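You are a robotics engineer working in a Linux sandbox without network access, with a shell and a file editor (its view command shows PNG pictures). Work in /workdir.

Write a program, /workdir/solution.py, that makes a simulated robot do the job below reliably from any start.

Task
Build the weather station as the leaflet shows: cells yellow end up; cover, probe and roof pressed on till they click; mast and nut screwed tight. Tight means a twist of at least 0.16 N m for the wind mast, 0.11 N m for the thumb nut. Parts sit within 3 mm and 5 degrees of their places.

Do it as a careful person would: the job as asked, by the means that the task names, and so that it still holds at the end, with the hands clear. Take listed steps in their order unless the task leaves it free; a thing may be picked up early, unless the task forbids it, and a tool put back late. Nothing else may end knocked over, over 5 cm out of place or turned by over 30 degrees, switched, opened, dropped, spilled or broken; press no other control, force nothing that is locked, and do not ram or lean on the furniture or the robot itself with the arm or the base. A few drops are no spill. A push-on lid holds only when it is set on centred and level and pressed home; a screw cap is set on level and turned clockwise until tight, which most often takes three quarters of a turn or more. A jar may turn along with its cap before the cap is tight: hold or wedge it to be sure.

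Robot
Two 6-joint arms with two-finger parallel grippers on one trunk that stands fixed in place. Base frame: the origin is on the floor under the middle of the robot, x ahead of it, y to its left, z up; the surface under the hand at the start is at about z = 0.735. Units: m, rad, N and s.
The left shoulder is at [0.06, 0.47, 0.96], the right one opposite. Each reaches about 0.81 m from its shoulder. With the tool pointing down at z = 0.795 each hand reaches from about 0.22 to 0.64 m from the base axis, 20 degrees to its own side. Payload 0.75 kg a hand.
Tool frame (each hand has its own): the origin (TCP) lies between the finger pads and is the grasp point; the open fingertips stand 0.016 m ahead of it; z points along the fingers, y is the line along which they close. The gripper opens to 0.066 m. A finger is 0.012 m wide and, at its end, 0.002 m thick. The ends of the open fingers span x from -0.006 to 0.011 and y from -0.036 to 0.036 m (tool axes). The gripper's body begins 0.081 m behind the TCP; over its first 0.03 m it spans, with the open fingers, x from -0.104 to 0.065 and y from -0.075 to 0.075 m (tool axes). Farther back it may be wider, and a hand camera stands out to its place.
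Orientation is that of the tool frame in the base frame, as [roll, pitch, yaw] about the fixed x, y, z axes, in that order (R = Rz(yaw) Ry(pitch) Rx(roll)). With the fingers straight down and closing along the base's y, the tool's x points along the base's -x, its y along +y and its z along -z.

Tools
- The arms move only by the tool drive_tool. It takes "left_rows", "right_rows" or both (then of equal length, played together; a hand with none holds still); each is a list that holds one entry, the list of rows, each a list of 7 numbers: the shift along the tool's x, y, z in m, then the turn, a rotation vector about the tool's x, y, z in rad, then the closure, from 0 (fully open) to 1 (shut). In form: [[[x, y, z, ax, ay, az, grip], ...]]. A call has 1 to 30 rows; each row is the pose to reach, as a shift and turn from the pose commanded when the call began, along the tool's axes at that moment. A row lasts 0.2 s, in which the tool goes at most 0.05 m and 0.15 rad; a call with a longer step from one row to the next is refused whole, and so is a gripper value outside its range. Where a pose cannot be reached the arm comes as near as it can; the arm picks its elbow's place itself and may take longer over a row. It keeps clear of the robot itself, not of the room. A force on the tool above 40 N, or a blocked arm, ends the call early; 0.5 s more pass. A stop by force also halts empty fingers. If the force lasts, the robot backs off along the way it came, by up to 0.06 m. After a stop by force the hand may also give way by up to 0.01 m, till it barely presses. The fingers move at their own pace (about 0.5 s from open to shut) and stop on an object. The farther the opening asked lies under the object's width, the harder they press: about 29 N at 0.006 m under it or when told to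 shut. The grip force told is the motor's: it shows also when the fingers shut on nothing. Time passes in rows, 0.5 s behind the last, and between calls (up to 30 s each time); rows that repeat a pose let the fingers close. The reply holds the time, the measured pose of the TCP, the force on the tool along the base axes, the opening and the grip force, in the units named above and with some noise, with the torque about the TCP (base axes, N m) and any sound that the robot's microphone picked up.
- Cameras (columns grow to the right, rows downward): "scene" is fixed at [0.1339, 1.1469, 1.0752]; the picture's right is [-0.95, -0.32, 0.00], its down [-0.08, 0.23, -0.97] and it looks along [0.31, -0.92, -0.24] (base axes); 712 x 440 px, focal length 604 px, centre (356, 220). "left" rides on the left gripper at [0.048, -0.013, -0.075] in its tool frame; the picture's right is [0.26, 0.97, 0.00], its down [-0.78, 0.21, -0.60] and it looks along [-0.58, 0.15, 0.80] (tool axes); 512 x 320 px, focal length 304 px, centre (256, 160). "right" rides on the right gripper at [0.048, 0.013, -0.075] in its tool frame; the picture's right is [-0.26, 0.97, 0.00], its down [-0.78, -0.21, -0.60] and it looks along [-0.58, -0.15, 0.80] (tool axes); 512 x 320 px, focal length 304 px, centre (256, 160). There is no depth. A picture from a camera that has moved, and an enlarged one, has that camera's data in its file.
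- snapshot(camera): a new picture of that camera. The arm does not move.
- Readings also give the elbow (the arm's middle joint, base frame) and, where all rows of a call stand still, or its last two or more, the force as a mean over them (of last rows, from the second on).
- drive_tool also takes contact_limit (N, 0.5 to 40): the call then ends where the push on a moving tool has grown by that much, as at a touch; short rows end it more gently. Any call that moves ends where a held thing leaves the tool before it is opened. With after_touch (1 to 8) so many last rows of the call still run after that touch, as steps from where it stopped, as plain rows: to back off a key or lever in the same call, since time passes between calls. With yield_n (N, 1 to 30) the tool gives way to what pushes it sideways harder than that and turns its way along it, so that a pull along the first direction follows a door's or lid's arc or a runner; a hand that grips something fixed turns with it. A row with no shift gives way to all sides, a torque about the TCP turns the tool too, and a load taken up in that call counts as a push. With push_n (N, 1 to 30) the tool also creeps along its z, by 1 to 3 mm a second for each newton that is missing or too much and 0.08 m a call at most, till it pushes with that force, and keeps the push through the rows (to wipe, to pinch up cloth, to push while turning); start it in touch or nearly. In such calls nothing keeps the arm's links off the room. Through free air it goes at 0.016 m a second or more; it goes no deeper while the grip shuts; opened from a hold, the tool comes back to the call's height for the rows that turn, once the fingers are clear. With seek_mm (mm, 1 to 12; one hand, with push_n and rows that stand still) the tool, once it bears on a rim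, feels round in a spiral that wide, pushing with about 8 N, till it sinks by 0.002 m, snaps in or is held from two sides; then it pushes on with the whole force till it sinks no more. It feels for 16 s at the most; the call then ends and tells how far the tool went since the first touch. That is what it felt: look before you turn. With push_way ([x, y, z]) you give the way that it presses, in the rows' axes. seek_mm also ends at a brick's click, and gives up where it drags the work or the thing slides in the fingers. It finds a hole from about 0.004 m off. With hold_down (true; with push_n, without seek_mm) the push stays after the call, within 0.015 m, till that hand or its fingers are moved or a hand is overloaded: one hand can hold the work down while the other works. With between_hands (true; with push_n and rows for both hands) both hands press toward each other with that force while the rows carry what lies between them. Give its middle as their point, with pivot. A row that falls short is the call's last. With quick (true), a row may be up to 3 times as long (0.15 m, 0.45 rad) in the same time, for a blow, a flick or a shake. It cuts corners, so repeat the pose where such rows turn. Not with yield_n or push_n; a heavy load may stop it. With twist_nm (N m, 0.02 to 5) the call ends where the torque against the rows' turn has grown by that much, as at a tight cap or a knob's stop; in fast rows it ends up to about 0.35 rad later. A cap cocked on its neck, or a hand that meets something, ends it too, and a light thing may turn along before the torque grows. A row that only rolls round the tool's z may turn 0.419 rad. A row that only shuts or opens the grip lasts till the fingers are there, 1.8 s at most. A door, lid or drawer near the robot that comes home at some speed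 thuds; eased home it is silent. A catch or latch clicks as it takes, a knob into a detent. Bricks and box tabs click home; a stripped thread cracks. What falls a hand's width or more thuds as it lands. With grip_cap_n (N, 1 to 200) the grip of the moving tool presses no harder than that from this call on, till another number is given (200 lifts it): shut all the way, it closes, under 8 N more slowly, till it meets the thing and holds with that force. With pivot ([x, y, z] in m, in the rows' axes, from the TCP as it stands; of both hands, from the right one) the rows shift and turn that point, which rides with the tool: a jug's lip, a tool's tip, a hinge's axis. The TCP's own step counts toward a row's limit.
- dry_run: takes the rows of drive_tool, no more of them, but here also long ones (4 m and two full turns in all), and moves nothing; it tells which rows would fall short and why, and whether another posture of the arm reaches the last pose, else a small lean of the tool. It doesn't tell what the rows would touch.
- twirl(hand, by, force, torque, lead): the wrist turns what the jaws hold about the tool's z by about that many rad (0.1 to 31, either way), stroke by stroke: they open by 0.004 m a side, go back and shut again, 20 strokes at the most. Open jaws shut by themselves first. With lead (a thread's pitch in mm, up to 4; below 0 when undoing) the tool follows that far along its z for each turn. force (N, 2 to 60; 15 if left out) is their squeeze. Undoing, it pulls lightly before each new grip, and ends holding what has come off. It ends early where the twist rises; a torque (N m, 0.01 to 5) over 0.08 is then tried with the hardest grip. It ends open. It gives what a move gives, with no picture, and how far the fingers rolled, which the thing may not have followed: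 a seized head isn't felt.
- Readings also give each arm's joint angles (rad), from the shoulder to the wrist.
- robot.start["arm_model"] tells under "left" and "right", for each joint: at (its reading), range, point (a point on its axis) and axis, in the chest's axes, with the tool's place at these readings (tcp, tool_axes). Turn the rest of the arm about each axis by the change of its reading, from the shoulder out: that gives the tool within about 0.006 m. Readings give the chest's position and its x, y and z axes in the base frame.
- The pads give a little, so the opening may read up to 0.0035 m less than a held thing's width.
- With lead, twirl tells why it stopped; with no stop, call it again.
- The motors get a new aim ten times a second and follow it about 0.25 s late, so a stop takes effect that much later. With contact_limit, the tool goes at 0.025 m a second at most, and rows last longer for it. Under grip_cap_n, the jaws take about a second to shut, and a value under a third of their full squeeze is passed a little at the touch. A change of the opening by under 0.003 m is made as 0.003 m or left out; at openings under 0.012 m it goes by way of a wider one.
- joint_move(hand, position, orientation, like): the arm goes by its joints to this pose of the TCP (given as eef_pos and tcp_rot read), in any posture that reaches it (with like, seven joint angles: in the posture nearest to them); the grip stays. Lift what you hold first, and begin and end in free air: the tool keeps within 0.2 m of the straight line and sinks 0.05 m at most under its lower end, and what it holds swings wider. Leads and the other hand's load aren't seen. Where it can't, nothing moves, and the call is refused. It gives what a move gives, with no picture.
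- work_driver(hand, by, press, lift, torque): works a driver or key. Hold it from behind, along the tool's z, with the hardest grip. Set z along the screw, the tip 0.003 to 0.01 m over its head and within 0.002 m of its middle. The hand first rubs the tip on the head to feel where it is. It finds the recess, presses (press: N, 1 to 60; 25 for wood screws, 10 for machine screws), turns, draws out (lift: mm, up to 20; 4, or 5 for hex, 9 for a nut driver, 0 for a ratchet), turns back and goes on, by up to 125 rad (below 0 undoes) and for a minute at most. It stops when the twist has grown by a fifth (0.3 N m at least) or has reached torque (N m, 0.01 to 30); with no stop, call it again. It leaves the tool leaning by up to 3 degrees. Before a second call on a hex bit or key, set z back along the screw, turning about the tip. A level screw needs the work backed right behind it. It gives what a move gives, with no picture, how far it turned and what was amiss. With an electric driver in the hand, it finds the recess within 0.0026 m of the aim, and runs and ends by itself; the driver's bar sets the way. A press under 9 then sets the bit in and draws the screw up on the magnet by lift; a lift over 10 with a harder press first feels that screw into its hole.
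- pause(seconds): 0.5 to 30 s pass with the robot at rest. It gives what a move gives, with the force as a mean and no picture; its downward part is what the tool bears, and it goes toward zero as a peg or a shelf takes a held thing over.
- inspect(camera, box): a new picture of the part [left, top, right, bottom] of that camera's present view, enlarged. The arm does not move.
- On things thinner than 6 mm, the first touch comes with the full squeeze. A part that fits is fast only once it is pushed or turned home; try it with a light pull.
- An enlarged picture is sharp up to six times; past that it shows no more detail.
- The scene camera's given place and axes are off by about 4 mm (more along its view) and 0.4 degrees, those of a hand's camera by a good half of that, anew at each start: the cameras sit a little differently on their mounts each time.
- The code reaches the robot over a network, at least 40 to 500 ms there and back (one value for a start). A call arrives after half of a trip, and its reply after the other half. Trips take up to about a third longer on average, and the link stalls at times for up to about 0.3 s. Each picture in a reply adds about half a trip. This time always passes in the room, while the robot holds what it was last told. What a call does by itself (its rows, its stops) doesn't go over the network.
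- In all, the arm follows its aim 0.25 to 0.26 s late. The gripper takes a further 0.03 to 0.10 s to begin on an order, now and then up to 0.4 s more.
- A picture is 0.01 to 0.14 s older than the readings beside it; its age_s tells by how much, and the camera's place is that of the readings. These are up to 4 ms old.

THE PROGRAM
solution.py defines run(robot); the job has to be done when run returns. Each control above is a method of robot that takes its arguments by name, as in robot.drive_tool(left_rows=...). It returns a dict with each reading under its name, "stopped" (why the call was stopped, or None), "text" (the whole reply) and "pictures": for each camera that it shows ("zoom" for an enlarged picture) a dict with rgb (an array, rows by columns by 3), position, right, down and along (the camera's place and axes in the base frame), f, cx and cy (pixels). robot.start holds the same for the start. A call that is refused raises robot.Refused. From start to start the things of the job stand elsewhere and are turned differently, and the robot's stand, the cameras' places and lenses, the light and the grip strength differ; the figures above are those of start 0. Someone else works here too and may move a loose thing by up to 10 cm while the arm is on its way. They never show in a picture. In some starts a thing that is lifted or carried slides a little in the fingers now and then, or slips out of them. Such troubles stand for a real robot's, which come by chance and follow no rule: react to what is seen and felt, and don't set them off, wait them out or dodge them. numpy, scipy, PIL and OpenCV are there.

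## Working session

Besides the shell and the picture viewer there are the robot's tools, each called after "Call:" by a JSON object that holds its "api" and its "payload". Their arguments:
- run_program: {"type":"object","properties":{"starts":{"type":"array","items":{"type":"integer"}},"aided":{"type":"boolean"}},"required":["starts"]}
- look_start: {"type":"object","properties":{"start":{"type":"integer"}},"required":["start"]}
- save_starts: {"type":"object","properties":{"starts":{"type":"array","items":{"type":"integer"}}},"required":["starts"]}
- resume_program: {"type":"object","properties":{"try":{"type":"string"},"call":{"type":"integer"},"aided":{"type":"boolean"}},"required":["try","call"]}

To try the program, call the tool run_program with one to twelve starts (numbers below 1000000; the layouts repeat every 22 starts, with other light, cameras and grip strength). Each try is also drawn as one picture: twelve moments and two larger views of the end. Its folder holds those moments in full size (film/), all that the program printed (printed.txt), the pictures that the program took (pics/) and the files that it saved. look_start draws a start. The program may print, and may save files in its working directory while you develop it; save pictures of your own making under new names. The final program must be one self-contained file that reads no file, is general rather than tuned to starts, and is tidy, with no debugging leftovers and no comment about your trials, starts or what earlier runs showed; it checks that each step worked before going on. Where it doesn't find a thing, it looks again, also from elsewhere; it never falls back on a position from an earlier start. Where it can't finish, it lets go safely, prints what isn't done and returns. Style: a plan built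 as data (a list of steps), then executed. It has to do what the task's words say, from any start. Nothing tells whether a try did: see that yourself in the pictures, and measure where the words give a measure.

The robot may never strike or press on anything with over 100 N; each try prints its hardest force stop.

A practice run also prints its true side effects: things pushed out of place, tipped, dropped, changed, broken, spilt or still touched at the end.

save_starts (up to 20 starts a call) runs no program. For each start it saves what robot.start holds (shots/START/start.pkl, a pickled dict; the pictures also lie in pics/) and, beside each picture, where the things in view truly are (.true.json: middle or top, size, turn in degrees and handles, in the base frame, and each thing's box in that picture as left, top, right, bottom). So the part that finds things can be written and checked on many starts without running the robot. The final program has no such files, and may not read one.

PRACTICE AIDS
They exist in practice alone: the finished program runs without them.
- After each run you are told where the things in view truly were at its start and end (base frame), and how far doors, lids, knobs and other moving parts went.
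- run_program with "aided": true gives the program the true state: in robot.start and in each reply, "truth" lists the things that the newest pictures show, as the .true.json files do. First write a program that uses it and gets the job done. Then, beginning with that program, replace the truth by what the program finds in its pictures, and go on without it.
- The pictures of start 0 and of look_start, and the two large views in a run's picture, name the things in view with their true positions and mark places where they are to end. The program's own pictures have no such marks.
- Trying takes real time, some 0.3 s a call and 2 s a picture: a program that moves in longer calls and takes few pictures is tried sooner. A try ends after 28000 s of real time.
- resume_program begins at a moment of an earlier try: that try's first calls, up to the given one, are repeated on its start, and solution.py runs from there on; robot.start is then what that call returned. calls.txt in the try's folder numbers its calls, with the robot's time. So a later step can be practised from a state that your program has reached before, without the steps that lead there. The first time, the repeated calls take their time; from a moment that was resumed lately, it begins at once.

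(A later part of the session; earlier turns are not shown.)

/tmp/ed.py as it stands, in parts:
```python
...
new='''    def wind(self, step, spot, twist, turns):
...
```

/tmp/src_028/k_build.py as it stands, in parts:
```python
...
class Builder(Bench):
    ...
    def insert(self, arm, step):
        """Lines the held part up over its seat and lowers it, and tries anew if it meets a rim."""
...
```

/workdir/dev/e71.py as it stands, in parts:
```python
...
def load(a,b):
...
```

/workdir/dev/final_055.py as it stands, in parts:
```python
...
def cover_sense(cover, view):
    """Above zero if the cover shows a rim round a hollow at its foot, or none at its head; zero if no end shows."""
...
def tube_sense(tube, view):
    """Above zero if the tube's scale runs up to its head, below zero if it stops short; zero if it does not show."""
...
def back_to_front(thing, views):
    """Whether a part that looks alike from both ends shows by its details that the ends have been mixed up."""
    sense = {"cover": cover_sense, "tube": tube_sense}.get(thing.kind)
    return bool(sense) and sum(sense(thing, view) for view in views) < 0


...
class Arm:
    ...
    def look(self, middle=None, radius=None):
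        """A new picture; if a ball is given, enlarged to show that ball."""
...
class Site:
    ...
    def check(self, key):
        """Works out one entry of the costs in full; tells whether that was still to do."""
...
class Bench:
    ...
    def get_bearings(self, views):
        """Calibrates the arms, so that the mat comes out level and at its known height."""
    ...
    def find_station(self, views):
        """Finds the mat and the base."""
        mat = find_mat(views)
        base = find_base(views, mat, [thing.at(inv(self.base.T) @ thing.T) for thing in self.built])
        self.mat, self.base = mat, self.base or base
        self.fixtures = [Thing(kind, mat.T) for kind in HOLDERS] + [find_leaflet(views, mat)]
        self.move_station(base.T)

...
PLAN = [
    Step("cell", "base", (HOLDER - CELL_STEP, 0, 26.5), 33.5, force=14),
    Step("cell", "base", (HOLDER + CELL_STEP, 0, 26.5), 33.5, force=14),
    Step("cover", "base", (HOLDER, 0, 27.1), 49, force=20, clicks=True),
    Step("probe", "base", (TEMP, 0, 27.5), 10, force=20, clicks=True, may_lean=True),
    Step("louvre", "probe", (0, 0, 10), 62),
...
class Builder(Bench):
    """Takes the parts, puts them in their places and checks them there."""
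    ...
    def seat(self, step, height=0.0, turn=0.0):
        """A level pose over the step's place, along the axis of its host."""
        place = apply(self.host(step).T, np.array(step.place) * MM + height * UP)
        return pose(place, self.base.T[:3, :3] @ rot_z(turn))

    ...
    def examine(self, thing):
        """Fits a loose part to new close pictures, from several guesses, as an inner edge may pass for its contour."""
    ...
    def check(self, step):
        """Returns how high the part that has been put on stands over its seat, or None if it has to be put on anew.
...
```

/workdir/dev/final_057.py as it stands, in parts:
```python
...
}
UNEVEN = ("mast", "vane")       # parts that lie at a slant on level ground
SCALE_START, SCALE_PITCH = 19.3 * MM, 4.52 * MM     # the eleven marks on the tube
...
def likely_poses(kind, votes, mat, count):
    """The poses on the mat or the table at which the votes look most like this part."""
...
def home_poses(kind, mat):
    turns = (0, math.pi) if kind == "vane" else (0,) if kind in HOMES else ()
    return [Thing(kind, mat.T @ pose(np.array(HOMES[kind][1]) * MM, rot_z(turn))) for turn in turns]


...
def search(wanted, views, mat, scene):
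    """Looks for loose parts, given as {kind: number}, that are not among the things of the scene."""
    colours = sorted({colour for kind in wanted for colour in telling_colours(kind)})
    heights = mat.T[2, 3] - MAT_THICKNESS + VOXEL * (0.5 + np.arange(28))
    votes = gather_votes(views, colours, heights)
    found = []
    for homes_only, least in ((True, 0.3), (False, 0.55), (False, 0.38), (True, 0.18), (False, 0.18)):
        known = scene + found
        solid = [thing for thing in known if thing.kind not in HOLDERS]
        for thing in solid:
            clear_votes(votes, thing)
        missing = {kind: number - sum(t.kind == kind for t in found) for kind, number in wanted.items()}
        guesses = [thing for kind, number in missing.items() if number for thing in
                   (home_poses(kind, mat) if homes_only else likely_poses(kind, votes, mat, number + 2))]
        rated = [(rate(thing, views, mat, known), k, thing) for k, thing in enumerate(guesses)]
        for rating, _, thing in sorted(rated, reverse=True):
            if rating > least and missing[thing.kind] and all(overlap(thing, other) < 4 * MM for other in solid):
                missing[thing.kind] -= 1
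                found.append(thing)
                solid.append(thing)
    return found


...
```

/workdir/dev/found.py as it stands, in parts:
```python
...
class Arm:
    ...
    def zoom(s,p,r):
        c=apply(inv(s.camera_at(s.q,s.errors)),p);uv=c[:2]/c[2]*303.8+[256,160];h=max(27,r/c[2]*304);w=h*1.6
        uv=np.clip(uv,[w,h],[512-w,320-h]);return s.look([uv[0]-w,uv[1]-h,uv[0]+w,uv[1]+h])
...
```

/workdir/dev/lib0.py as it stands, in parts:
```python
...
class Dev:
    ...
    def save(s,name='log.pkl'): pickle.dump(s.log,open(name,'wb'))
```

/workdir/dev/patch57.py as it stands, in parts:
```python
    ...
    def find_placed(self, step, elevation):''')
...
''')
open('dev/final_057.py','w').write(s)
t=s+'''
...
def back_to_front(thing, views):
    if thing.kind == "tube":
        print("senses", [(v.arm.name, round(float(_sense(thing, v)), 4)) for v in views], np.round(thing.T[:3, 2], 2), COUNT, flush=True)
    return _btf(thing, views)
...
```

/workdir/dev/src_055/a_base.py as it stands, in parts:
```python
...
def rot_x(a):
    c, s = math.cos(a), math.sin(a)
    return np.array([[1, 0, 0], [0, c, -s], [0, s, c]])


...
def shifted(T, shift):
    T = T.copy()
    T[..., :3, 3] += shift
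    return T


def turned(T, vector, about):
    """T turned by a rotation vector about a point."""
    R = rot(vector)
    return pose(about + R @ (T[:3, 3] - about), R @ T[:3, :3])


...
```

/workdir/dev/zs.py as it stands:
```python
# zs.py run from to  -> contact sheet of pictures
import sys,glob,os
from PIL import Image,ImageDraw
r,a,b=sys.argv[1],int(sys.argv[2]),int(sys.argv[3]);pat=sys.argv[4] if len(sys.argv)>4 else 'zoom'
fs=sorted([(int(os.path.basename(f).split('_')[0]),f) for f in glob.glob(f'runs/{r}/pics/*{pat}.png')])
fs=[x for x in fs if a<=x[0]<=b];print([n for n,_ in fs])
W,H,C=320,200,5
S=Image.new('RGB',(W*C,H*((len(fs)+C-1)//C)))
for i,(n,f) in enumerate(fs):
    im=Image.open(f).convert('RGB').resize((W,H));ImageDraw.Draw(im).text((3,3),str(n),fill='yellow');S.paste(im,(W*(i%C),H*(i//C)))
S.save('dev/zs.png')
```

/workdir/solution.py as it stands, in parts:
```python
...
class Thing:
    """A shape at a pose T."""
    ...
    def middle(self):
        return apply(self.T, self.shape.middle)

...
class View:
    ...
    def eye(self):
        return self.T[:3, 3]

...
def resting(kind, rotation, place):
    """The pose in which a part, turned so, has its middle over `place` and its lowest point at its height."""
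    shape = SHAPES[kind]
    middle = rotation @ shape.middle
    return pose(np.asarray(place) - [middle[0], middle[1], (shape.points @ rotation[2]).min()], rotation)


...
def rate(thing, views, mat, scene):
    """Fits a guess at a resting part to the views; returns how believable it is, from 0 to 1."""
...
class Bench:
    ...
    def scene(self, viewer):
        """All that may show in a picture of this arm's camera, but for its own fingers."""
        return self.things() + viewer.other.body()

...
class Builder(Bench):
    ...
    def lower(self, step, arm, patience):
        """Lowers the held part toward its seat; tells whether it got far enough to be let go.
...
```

Call:
{"api": "run_program", "payload": {"starts": [184]}}

```text
start 184: the program crashed; ended at 374 s after 168 calls; force stops 0; side effects: station funnel is still touched; picture: runs/057_start184/film.png
truly, at the start (base frame, m): penlight cell middle [0.43, 0.253, 0.769], turned 114.0 degrees; penlight cell middle [0.59, 0.397, 0.769], turned -95.0 degrees; shield louvre middle [0.499, 0.471, 0.75], turned -7.0 degrees; shield louvre middle [0.392, 0.373, 0.75], turned 107.0 degrees; shield louvre middle [0.684, 0.504, 0.746], turned 178.0 degrees; shield louvre middle [0.694, 0.376, 0.75], turned 161.0 degrees; rain tube middle [0.442, -0.128, 0.779], turned 31.0 degrees; rain funnel middle [0.541, -0.244, 0.76], turned 75.0 degrees; cup rotor middle [0.462, -0.419, 0.752], turned -138.0 degrees; spacer ring middle [0.416, -0.191, 0.748], turned -125.0 degrees; wind vane middle [0.634, 0.037, 0.764], turned 79.0 degrees; cell cover middle [0.585, 0.51, 0.754], turned 157.0 degrees; temperature probe middle [0.63, 0.265, 0.786], turned -90.0 degrees; shield roof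 middle [0.526, 0.26, 0.753], turned -112.0 degrees; wind mast middle [0.54, -0.175, 0.834], turned -90.0 degrees; thumb nut middle [0.456, -0.289, 0.752], turned 54.0 degrees
truly, at the end (base frame, m): penlight cell middle [0.43, 0.253, 0.769], turned 114.0 degrees; penlight cell middle [0.59, 0.397, 0.769], turned -95.0 degrees; shield louvre middle [0.499, 0.471, 0.75], turned -7.0 degrees; shield louvre middle [0.392, 0.373, 0.75], turned 107.0 degrees; shield louvre middle [0.684, 0.504, 0.746], turned 178.0 degrees; shield louvre middle [0.694, 0.376, 0.749], turned 161.0 degrees; rain tube middle [0.54, -0.06, 0.805], turned 104.0 degrees; rain funnel middle [0.54, -0.06, 0.845], turned 63.0 degrees; cup rotor middle [0.462, -0.419, 0.752], turned -138.0 degrees; spacer ring middle [0.416, -0.191, 0.748], turned -125.0 degrees; wind vane middle [0.634, 0.037, 0.764], turned 79.0 degrees; cell cover middle [0.585, 0.51, 0.754], turned 157.0 degrees; temperature probe middle [0.63, 0.265, 0.786], turned -90.0 degrees; shield roof middle [0.526, 0.26, 0.753], turned -112.0 degrees; wind mast middle [0.54, -0.175, 0.834], turned -90.0 degrees; thumb nut middle [0.456, -0.289, 0.752], turned 54.0 degrees
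senses [('right', 0.0561), ('right', 0.0)] [-0.  0.  1.] [92]
senses [('right', 0.0), ('right', 0.0), ('left', 0.0), ('left', 0.0)] [-0. -0.  1.] [137]
tube done: True [137]
Traceback (most recent call last):
  File "solution.py", line 2604, in run
    print(step.part, "done:", builder.carry_out(step), COUNT, flush=True)
                              ~~~~~~~~~~~~~~~~~^^^^^^
  File "solution.py", line 2560, in carry_out
    if self.advance(step):
       ~~~~~~~~~~~~^^^^^^
  File "solution.py", line 2537, in advance
    self.put_on(step)
    ~~~~~~~~~~~^^^^^^
  File "solution.py", line 2412, in put_on
    self.leave_on(arm)
    ~~~~~~~~~~~~~^^^^^
  File "solution.py", line 2419, in leave_on
    arm.let_go()
    ~~~~~~~~~~^^
  File "solution.py", line 1324, in let_go
    self.open_to(hold.style.opening)
    ~~~~~~~~~~~~^^^^^^^^^^^^^^^^^^^^
  File "solution.py", line 1313, in open_to
    self.play([self.aim] * 2)
    ~~~~~~~~~^^^^^^^^^^^^^^^^
  File "solution.py", line 1178, in play
    reply = self.robot.drive_tool(**{f"{self.name}_rows": [rows]})
            ^^^^^^^^^^^^^^^^^^^^^
  File "solution.py", line 2598, in __getattr__
    raise RuntimeError("shortened test: budget used up")
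RuntimeError: shortened test: budget used up
```

```bash
cd /workdir; cp dev/final_055.py solution.py; cat dev/e71.log; d=$(ls -d runs/*start184 | tail -1); echo $d; cat $d/printed.txt | cut -c1-200; python3 dev/zs.py ${d#runs/} 100 400 zoom; python3 - <<'E'
import json,glob
for f in glob.glob('shots/180/pics/*scene.true.json'):
    j=json.load(open(f))
    for t in (j if isinstance(j,list) else j.get('things',[])):
        if 'louv' in json.dumps(t).lower() or 'shield' in json.dumps(t).lower(): print(json.dumps(t)[:200])
E
```

```text
cal 12.718313217163086
  guess [0.548 0.33  0.75 ] -> [0.548 0.33  0.749] -0.99 0.55
  guess [0.551 0.33  0.75 ] -> [0.549 0.33  0.754] 1.0 0.63
  guess [0.293 0.336 0.741] -> [0.292 0.335 0.738] -1.0 0.42
  guess [0.293 0.336 0.741] -> [0.292 0.335 0.742] 1.0 0.62
  guess [0.782 0.363 0.741] -> [0.782 0.363 0.741] -1.0 0.0
  guess [0.785 0.369 0.741] -> [0.785 0.369 0.741] 1.0 0.0
  guess [0.782 0.651 0.741] -> [0.787 0.654 0.737] 1.0 0.03
  guess [0.779 0.651 0.741] -> [0.78  0.651 0.74 ] -1.0 0.03
  guess [0.623 0.501 0.741] -> [0.625 0.506 0.741] -0.99 0.12
  guess [0.617 0.495 0.75 ] -> [0.619 0.498 0.75 ] -0.99 0.06
  guess [0.626 0.51  0.741] -> [0.625 0.506 0.743] 1.0 0.06
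  guess [0.623 0.495 0.75 ] -> [0.625 0.498 0.749] 0.99 0.06
  guess [0.635 0.351 0.75 ] -> [0.635 0.351 0.75 ] 1.0 0.0
  guess [0.638 0.348 0.75 ] -> [0.638 0.348 0.75 ] -1.0 0.0
  guess [0.782 0.363 0.741] -> [0.782 0.363 0.741] -1.0 0.0
  guess [0.785 0.369 0.741] -> [0.785 0.369 0.741] 1.0 0.0
  guess [0.782 0.651 0.741] -> [0.787 0.654 0.737] 1.0 0.03
  guess [0.779 0.651 0.741] -> [0.78  0.651 0.74 ] -1.0 0.03
  guess [0.623 0.501 0.741] -> [0.625 0.506 0.741] -0.99 0.12
  guess [0.617 0.495 0.75 ] -> [0.619 0.498 0.75 ] -0.99 0.06
  guess [0.626 0.51  0.741] -> [0.625 0.506 0.743] 1.0 0.06
  guess [0.623 0.495 0.75 ] -> [0.625 0.498 0.749] 0.99 0.06
  guess [0.635 0.351 0.75 ] -> [0.635 0.351 0.75 ] 1.0 0.0
  guess [0.638 0.348 0.75 ] -> [0.638 0.348 0.75 ] -1.0 0.0
  guess [0.782 0.363 0.741] -> [0.782 0.363 0.741] -1.0 0.0
  guess [0.785 0.369 0.741] -> [0.785 0.369 0.741] 1.0 0.0
  guess [0.782 0.651 0.741] -> [0.787 0.654 0.737] 1.0 0.03
  guess [0.779 0.651 0.741] -> [0.78  0.651 0.74 ] -1.0 0.03
  guess [0.623 0.501 0.741] -> [0.625 0.506 0.741] -0.99 0.12
  guess [0.617 0.495 0.75 ] -> [0.619 0.498 0.75 ] -0.99 0.06
  guess [0.626 0.51  0.741] -> [0.625 0.506 0.743] 1.0 0.06
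  guess [0.623 0.495 0.75 ] -> [0.625 0.498 0.749] 0.99 0.06
  guess [0.635 0.351 0.75 ] -> [0.635 0.351 0.75 ] 1.0 0.0
  guess [0.638 0.348 0.75 ] -> [0.638 0.348 0.75 ] -1.0 0.0
probe [0.631 0.266 0.786]
mast [ 0.539 -0.175  0.835]
tube [ 0.462 -0.414  0.77 ]
nut [ 0.547 -0.318  0.752]
roof [0.527 0.418 0.755]
vane [0.642 0.072 0.765]
funnel [0.439 0.025 0.759]
ring [ 0.475 -0.307  0.748]
louvre [0.549 0.33  0.754]
louvre [0.292 0.335 0.742]
cover [0.532 0.519 0.75 ]
rotor [ 0.673 -0.363  0.759]
cell [0.588 0.408 0.769]
cell [0.486 0.274 0.768]
31.383118629455566
runs/057_start184
senses [('right', 0.0561), ('right', 0.0)] [-0.  0.  1.] [92]
senses [('right', 0.0), ('right', 0.0), ('left', 0.0), ('left', 0.0)] [-0. -0.  1.] [137]
tube done: True [137]
Traceback (most recent call last):
  File "solution.py", line 2604, in run
    print(step.part, "done:", builder.carry_out(step), COUNT, flush=True)
                              ~~~~~~~~~~~~~~~~~^^^^^^
  File "solution.py", line 2560, in carry_out
    if self.advance(step):
       ~~~~~~~~~~~~^^^^^^
  File "solution.py", line 2537, in advance
    self.put_on(step)
    ~~~~~~~~~~~^^^^^^
  File "solution.py", line 2412, in put_on
    self.leave_on(arm)
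    ~~~~~~~~~~~~~^^^^^
  File "solution.py", line 2419, in leave_on
    arm.let_go()
    ~~~~~~~~~~^^
  File "solution.py", line 1324, in let_go
    self.open_to(hold.style.opening)
    ~~~~~~~~~~~~^^^^^^^^^^^^^^^^^^^^
  File "solution.py", line 1313, in open_to
    self.play([self.aim] * 2)
    ~~~~~~~~~^^^^^^^^^^^^^^^^
  File "solution.py", line 1178, in play
    reply = self.robot.drive_tool(**{f"{self.name}_rows": [rows]})
            ^^^^^^^^^^^^^^^^^^^^^
  File "solution.py", line 2598, in __getattr__
    raise RuntimeError("shortened test: budget used up")
RuntimeError: shortened test: budget used up
[108, 112, 125, 129, 154, 157, 162, 166, 170, 173, 184, 188]
{"name": "shield louvre", "centre": [0.547, 0.329, 0.75], "size": [0.052, 0.052, 0.013], "yaw": -29.0, "tilt": 0, "foot_top_z": [0.744, 0.757], "box": [270, 287, 302, 310]}
{"name": "shield louvre", "centre": [0.291, 0.334, 0.741], "size": [0.052, 0.052, 0.013], "yaw": 93.0, "tilt": 0, "foot_top_z": [0.735, 0.748], "box": [412, 339, 447, 367]}
{"name": "shield louvre", "centre": [0.696, 0.394, 0.749], "size": [0.052, 0.052, 0.013], "yaw": 1.0, "tilt": 17, "foot_top_z": [0.735, 0.763], "box": [174, 285, 206, 306]}
{"name": "shield louvre", "centre": [0.694, 0.512, 0.741], "size": [0.052, 0.052, 0.013], "yaw": -90.0, "tilt": 0, "foot_top_z": [0.735, 0.748], "box": [120, 327, 157, 354]}
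{"name": "shield roof", "centre": [0.526, 0.417, 0.753], "size": [0.052, 0.052, 0.019], "yaw": 148.0, "tilt": 0, "foot_top_z": [0.744, 0.763], "box": [248, 318, 283, 346]}
```

View /workdir/dev/zs.png

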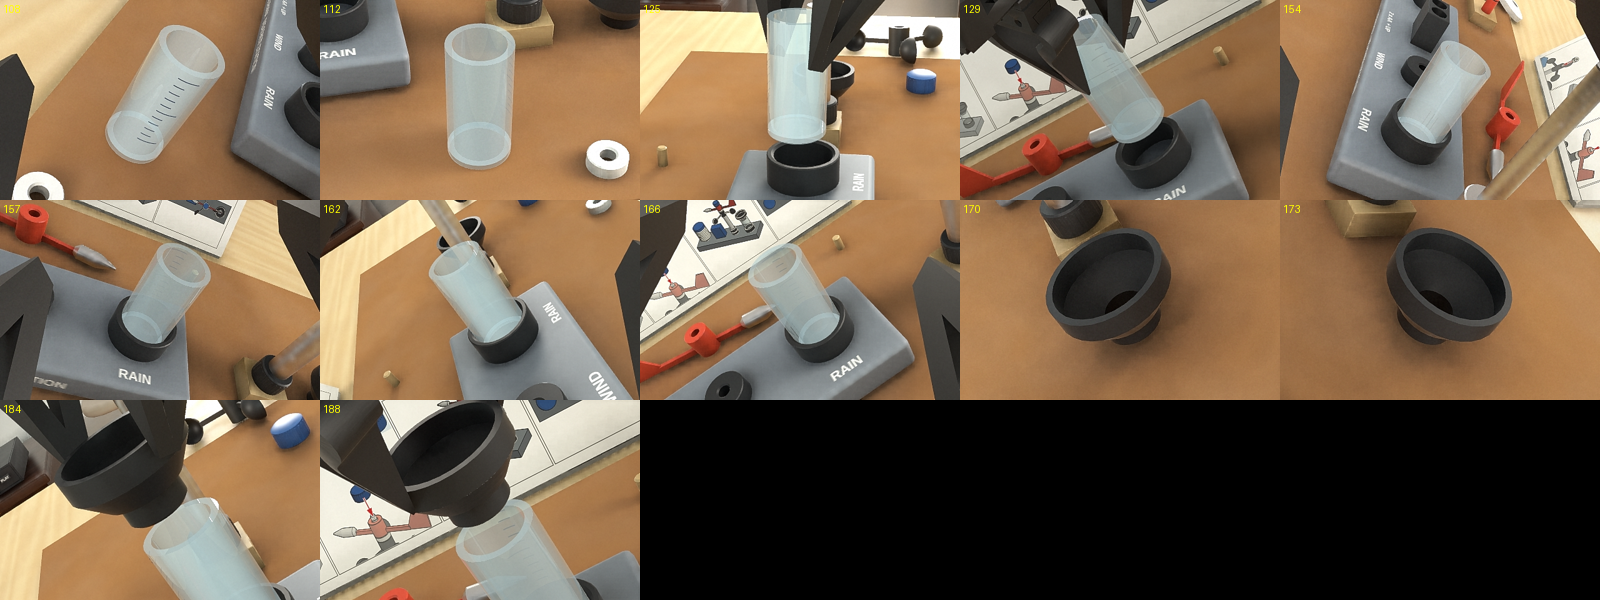

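```bash
cd /workdir; cat > dev/e72.py <<'E'
import sys,pickle,time,numpy as np
sys.path.insert(0,'/workdir/dev')
import final_057 as S
views,mat,things=pickle.load(open('dev/v180.pkl','rb'))
for p in ([0.696,0.394,0.744],[0.694,0.512,0.735]):
    t=S.Thing('louvre',S.resting('louvre',np.eye(3),p)); print(p,round(S.rate(t,views,mat,things),2),t.middle.round(3))
E
timeout 20 python3 dev/e72.py; grep -v "does not go in" runs/055_start184/printed.txt | head; cmp solution.py dev/final_055.py && echo "solution.py = final_055"
```

```text
[0.696, 0.394, 0.744] 0.45 [0.696 0.395 0.75 ]
[0.694, 0.512, 0.735] 0.33 [0.696 0.513 0.747]
Not done: funnel, mast, rotor, ring, vane, nut
solution.py = final_055
```

```bash
cd /workdir; cat > dev/patch58.py <<'E'
s=open('dev/final_057.py').read()
def rep(a,b):
    global s
    assert s.count(a)==1,a
    s=s.replace(a,b)
rep('''    for homes_only, least in ((True, 0.3), (False, 0.55), (False, 0.38), (True, 0.18), (False, 0.18)):
''','''    for spare, least in SEARCHES:
''')
rep('''(home_poses(kind, mat) if homes_only else likely_poses(kind, votes, mat, number + 2))]''',
    '''(likely_poses(kind, votes, mat, number + spare) if spare else home_poses(kind, mat))]''')
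rep('''UNEVEN = ("mast", "vane") ''','''# The passes of a search: how many spots more than needed are tried (none: only the holders), and the least rating.
SEARCHES = (0, 0.3), (2, 0.55), (2, 0.38), (0, 0.18), (2, 0.18), (16, 0.28)
UNEVEN = ("mast", "vane") ''')
open('dev/final_058.py','w').write(s)
E
python3 dev/patch58.py; cat > dev/e73.py <<'E'
import sys,pickle,time,collections,numpy as np
sys.path.insert(0,'/workdir/dev')
import final_058 as S
t0=time.time()
views,mat,things=pickle.load(open('dev/v180.pkl','rb'))
_r=S.rate
def rate(t,*a):
    p=t.middle.round(3); r=_r(t,*a)
    if t.kind=='louvre' and (r>0.13 or abs(p[0]-0.695)<0.03): print('  guess',p,'->',t.middle.round(3),round(t.T[2,2],2),round(r,2),flush=True)
    return r
S.rate=rate
for t in S.search(collections.Counter(s.part for s in S.PLAN),views,mat,things): print(t.kind,t.middle.round(3),round(t.T[2,2],2))
print(time.time()-t0)
E
python3 dev/zs.py 055_start184 100 520 zoom & OMP_NUM_THREADS=1 timeout 50 python3 dev/e73.py; wait
```

```text
[110, 114, 230, 234, 367, 369, 381, 385, 420, 423, 425, 428, 441, 444, 471, 474, 476, 479, 493, 495]
  guess [0.548 0.33  0.75 ] -> [0.548 0.33  0.749] -0.99 0.55
  guess [0.551 0.33  0.75 ] -> [0.549 0.33  0.754] 1.0 0.63
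  guess [0.293 0.336 0.741] -> [0.292 0.335 0.738] -1.0 0.42
  guess [0.293 0.336 0.741] -> [0.292 0.335 0.742] 1.0 0.62
  guess [0.716 0.36  0.741] -> [0.715 0.356 0.736] -0.91 0.05
  guess [0.704 0.357 0.75 ] -> [0.714 0.353 0.745] -0.99 0.12
  guess [0.695 0.396 0.75 ] -> [0.695 0.395 0.746] -0.96 0.29
probe [0.631 0.266 0.786] 1.0
mast [ 0.539 -0.175  0.835] 1.0
tube [ 0.462 -0.414  0.77 ] 1.0
nut [ 0.547 -0.318  0.752] 1.0
roof [0.527 0.418 0.755] 1.0
vane [0.642 0.072 0.765] 1.0
funnel [0.439 0.025 0.759] 1.0
ring [ 0.475 -0.307  0.748] 1.0
louvre [0.549 0.33  0.754] 1.0
louvre [0.292 0.335 0.742] 1.0
cover [0.532 0.519 0.75 ] 0.02
rotor [ 0.673 -0.363  0.759] 1.0
cell [0.588 0.408 0.769] 1.0
cell [0.486 0.274 0.768] 1.0
louvre [0.695 0.395 0.746] -0.96
15.161036729812622
```

View /workdir/dev/zs.png

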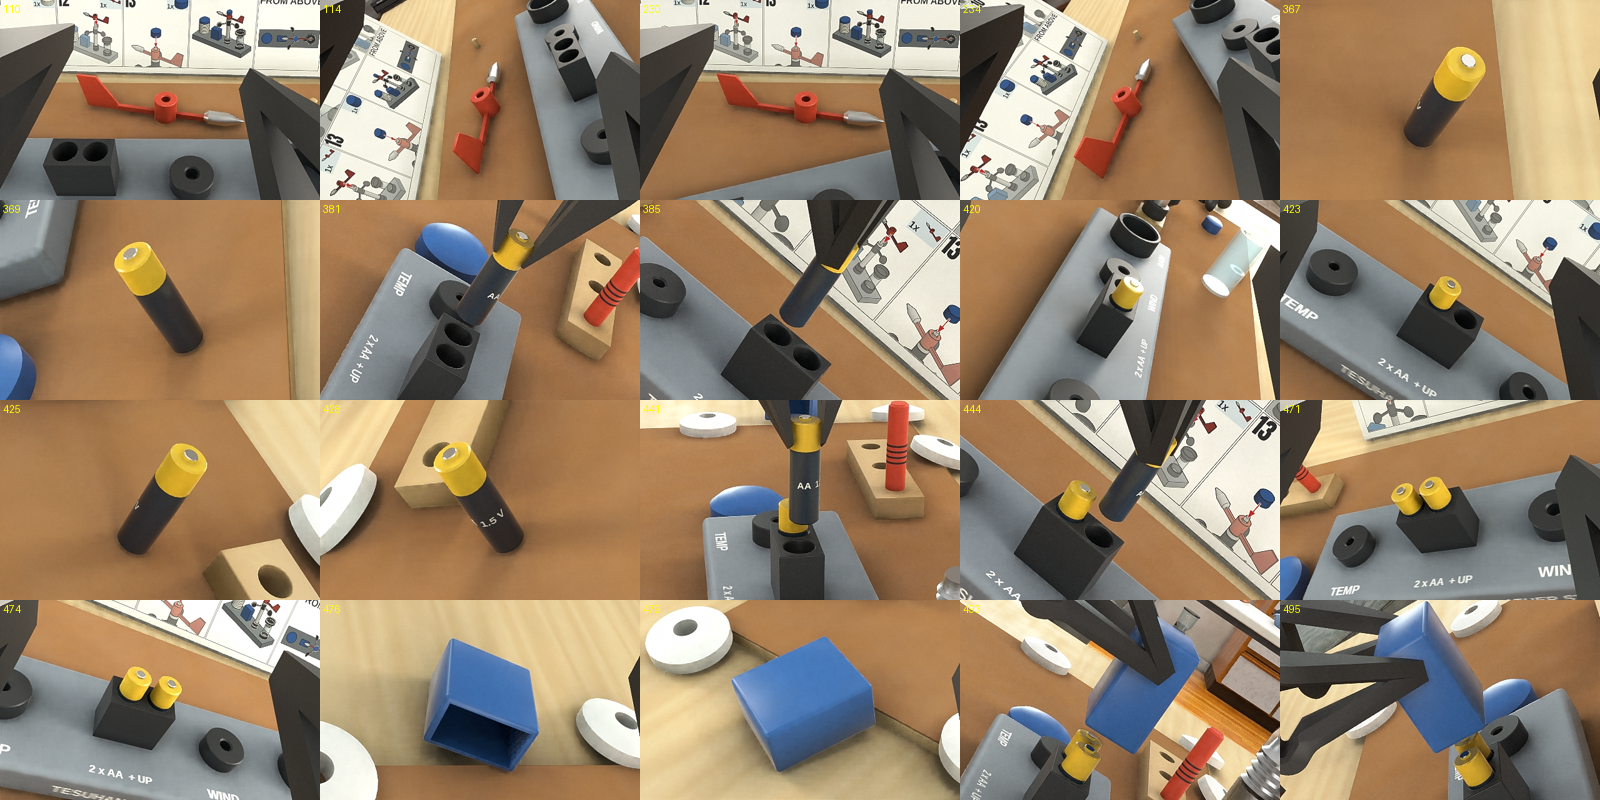

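```bash
cd /workdir; python3 - <<'E'
import glob,os
from PIL import Image,ImageDraw
fs=sorted((int(os.path.basename(f).split('_')[0]),f) for f in glob.glob('runs/055_start184/pics/*zoom.png'))
fs=[x for x in fs if x[0]<=967][-12:];print([n for n,_ in fs])
W,H,C=448,280,4
S=Image.new('RGB',(W*C,H*3))
for i,(n,f) in enumerate(fs):
    im=Image.open(f).convert('RGB').resize((W,H));ImageDraw.Draw(im).text((3,3),str(n),fill='yellow');S.paste(im,(W*(i%C),H*(i//C)))
S.save('dev/zs.png')
E
```

```text
[877, 880, 883, 886, 897, 901, 924, 927, 951, 953, 965, 967]
```

View /workdir/dev/zs.png

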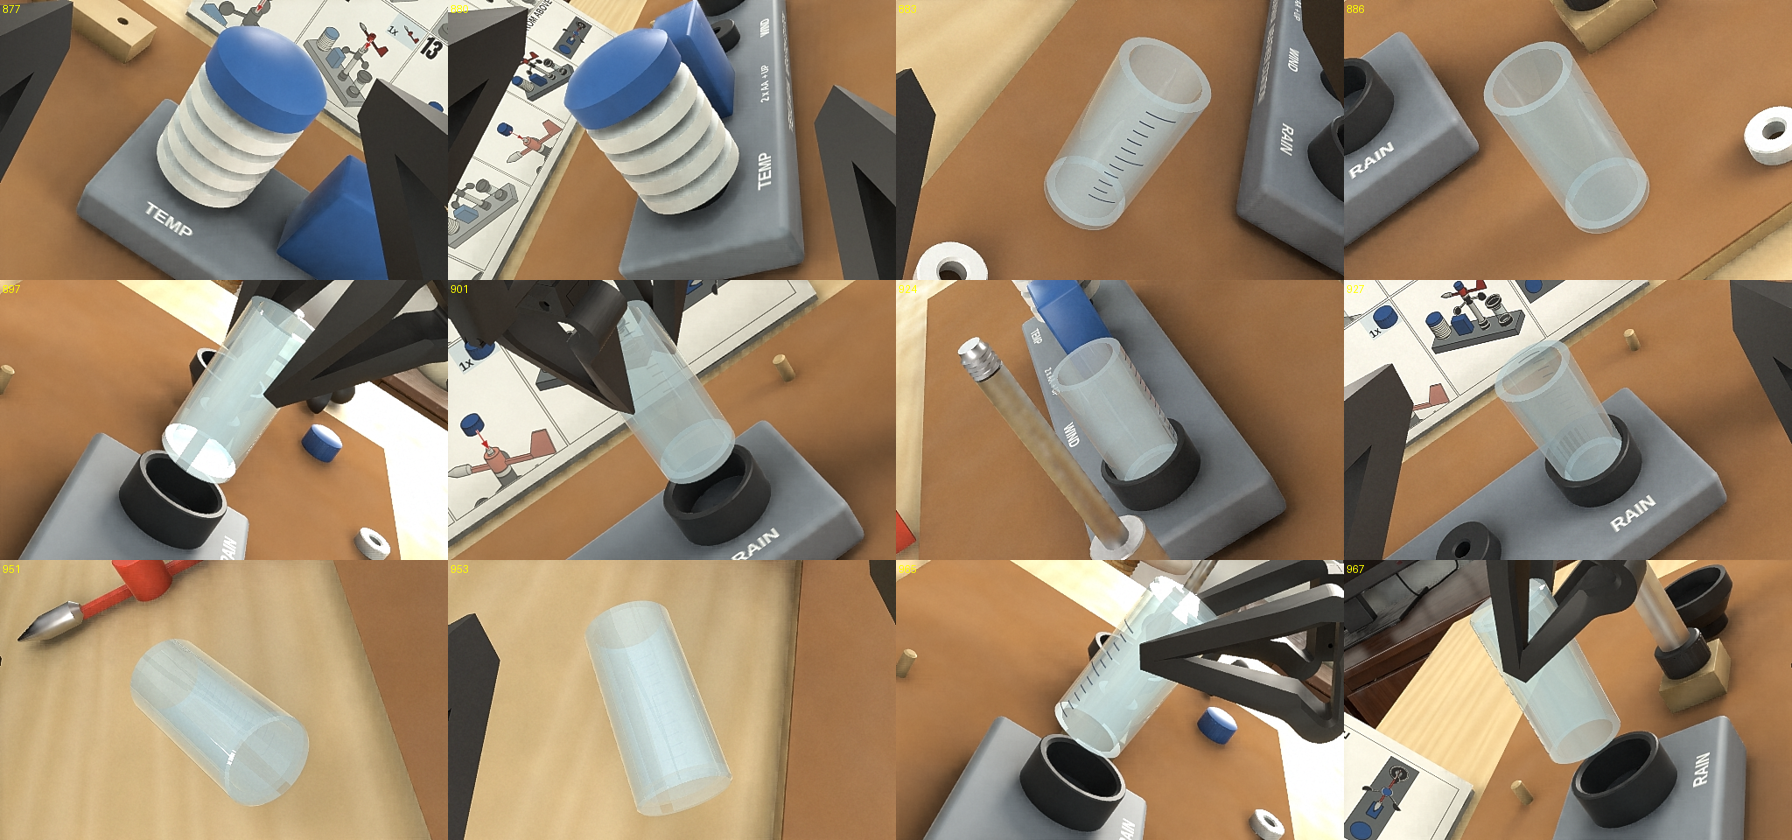

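```bash
cd /workdir; sed -n 342,353p dev/final_055.py; cat > dev/patch59.py <<'E'
import re
s=open('dev/final_055.py').read()
def rep(a,b):
    global s
    assert s.count(a)==1,a
    s=s.replace(a,b)
rep('''    sense = {"cover": cover_sense, "tube": tube_sense}.get(thing.kind)
    return bool(sense) and sum(sense(thing, view) for view in views) < 0
''','''    if thing.kind == "tube":        # a glimpse of its scale does not overrule a clearer look
        sense = sum(tube_sense(thing, view) for view in views)
        thing.sureness = max(thing.sureness, sense)
        return sense < -thing.sureness
    return thing.kind == "cover" and sum(cover_sense(thing, view) for view in views) < 0
''')
m=re.search(r'    def __init__\(self, kind, T, shape=None\):\n.*\n',s)
s=s[:m.end()]+'        self.sureness = 0.0     # how clearly it has shown that its ends are not mixed up\n'+s[m.end():]
compile(s,'x','exec'); open('dev/final_059.py','w').write(s)
E
python3 dev/patch59.py; diff dev/final_055.py dev/final_059.py; cat > dev/e74.py <<'E'
import sys,glob,os,json,pickle,types,importlib,numpy as np
sys.path.insert(0,'/workdir/dev')
S=importlib.import_module(sys.argv[1])
from PIL import Image
B=S.Builder(types.SimpleNamespace(start=pickle.load(open('shots/184/start.pkl','rb')),Refused=KeyError))
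D='runs/055_start184/pics/'
def one(arm,f):
    p=json.load(open(f[:-4]+'.json')); p['rgb']=np.array(Image.open(f).convert('RGB'))
    arm.robot=types.SimpleNamespace(snapshot=lambda camera:{'pictures':{camera:p}}); return arm.look()
def load(a,b):
    return [one(arm,f) for arm in B.arms for n,f in sorted((int(os.path.basename(f).split('_')[0]),f) for f in glob.glob(D+f'*{arm.name}.png')) if a<=n<=b]
v=load(1,107); B.get_bearings(v); B.find_station(v); B.find_station(load(255,365))
_t=S.tube_sense
def ts(t,view):
    r=_t(t,view); print('   sense',round(float(r),4)); return r
S.tube_sense=ts
def use(*ns): B.close_views=lambda *a,**k:([one(B.arms[1],D+f'{n}_zoom.png') for n in ns],B.things())
tube=S.Thing('tube',S.resting('tube',np.eye(3),[0.442,-0.128,0.744])); B.loose=[tube]
use(883,886); B.examine(tube); print('loose: up',tube.T[2,2].round(2))
step=S.PLAN[9]; B.loose=[]; B.built=[tube]; B.placed=tube; tube.T=B.seat(step)
use(924,927); print('check ->',B.check(step),'up',tube.T[2,2].round(2))
E
export OMP_NUM_THREADS=1 OPENBLAS_NUM_THREADS=1; (timeout 60 python3 dev/e74.py final_055 > dev/o55.log 2>&1 &  timeout 60 python3 dev/e74.py final_059 > dev/o59.log 2>&1; wait); echo OLD; cat dev/o55.log; echo NEW; cat dev/o59.log
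```

```text
class Thing:
    """A shape at a pose T."""

    def __init__(self, kind, T, shape=None):
        self.kind, self.T, self.shape = kind, T, shape or SHAPES[kind]

    @property
    def middle(self):
        return apply(self.T, self.shape.middle)

    def at(self, T):
        return Thing(self.kind, T, self.shape)
346a347
>         self.sureness = 0.0     # how clearly it has shown that its ends are not mixed up
963,964c964,968
<     sense = {"cover": cover_sense, "tube": tube_sense}.get(thing.kind)
<     return bool(sense) and sum(sense(thing, view) for view in views) < 0
---
>     if thing.kind == "tube":        # a glimpse of its scale does not overrule a clearer look
>         sense = sum(tube_sense(thing, view) for view in views)
>         thing.sureness = max(thing.sureness, sense)
>         return sense < -thing.sureness
>     return thing.kind == "cover" and sum(cover_sense(thing, view) for view in views) < 0
OLD
   sense 0.0556
   sense 0.0
loose: up 1.0
   sense 0.0462
   sense 0.0
check -> 0.0008633478582323884 up 1.0
NEW
   sense 0.0556
   sense 0.0
loose: up 1.0
   sense 0.0462
   sense 0.0
check -> 0.0008633478582323884 up 1.0
```

```bash
cd /workdir; cat >> dev/e74.py <<'E'
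S.tube_sense=_t
vs=[one(B.arms[1],D+f'{n}_zoom.png') for n in (924,927)]
B.close_views=lambda *a,**k:(vs,B.things()); B.find_placed(step,0.4); T0=tube.T.copy(); g=np.random.default_rng(0); vals=[];flips=0
for _ in range(300):
    tube.T=S.turned(S.shifted(T0,g.normal(0,0.001,3)),g.normal(0,0.02,3),tube.middle); tube.sureness=0.0556
    vals.append(sum(_t(tube,v) for v in vs)); flips+=bool(S.back_to_front(tube,vs))
print('edge-on pictures: min %.4f, negative %d/300, flips %d'%(min(vals),sum(x<0 for x in vals),flips))
t=S.Thing('tube',S.resting('tube',S.rot_x(np.pi),[0.442,-0.128,0.744])); B.built=[]; B.placed=None; B.loose=[t]
use(883,886); B.examine(t); print('mixed-up ends still corrected: up',t.T[2,2].round(2))
print('cover path',S.back_to_front(S.Thing('cover',T0),vs),'other',S.back_to_front(S.Thing('nut',T0),vs))
E
export OMP_NUM_THREADS=1 OPENBLAS_NUM_THREADS=1; (timeout 60 python3 dev/e74.py final_055 > dev/o55.log 2>&1 &  timeout 60 python3 dev/e74.py final_059 > dev/o59.log 2>&1; wait); echo OLD; tail -3 dev/o55.log; echo NEW; tail -3 dev/o59.log
```

```text
OLD
edge-on pictures: min -0.0513, negative 76/300, flips 76
mixed-up ends still corrected: up 1.0
cover path False other False
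NEW
edge-on pictures: min -0.0513, negative 76/300, flips 0
mixed-up ends still corrected: up 1.0
cover path False other False
```

```bash
cd /workdir; cp dev/final_059.py solution.py; python3 -c "import solution; print(callable(solution.run), len(solution.PLAN))"; timeout 20 python3 dev/lint.py | tail -5; grep -n "Limited\|shortened\|COUNT\|FAINT_SCALE\|open(\|truth" solution.py; diff dev/final_055.py solution.py; tail -6 solution.py
```

```text
True 16
unused ['_', 'run']
unused methods []
unknown attrs []
2471:        def swing_open(end):
2478:            swing_open(start)
2482:                swing_open(forth)
2495:        swing_open(back)
346a347
>         self.sureness = 0.0     # how clearly it has shown that its ends are not mixed up
963,964c964,968
<     sense = {"cover": cover_sense, "tube": tube_sense}.get(thing.kind)
<     return bool(sense) and sum(sense(thing, view) for view in views) < 0
---
>     if thing.kind == "tube":        # a glimpse of its scale does not overrule a clearer look
>         sense = sum(tube_sense(thing, view) for view in views)
>         thing.sureness = max(thing.sureness, sense)
>         return sense < -thing.sureness
>     return thing.kind == "cover" and sum(cover_sense(thing, view) for view in views) < 0

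def run(robot):
    builder = Builder(robot)
    left = list(itertools.dropwhile(builder.carry_out, PLAN))
    builder.withdraw((left or PLAN)[0])
    print("Not done: " + ", ".join(step.part for step in left) if left else "The weather station is built.")
```

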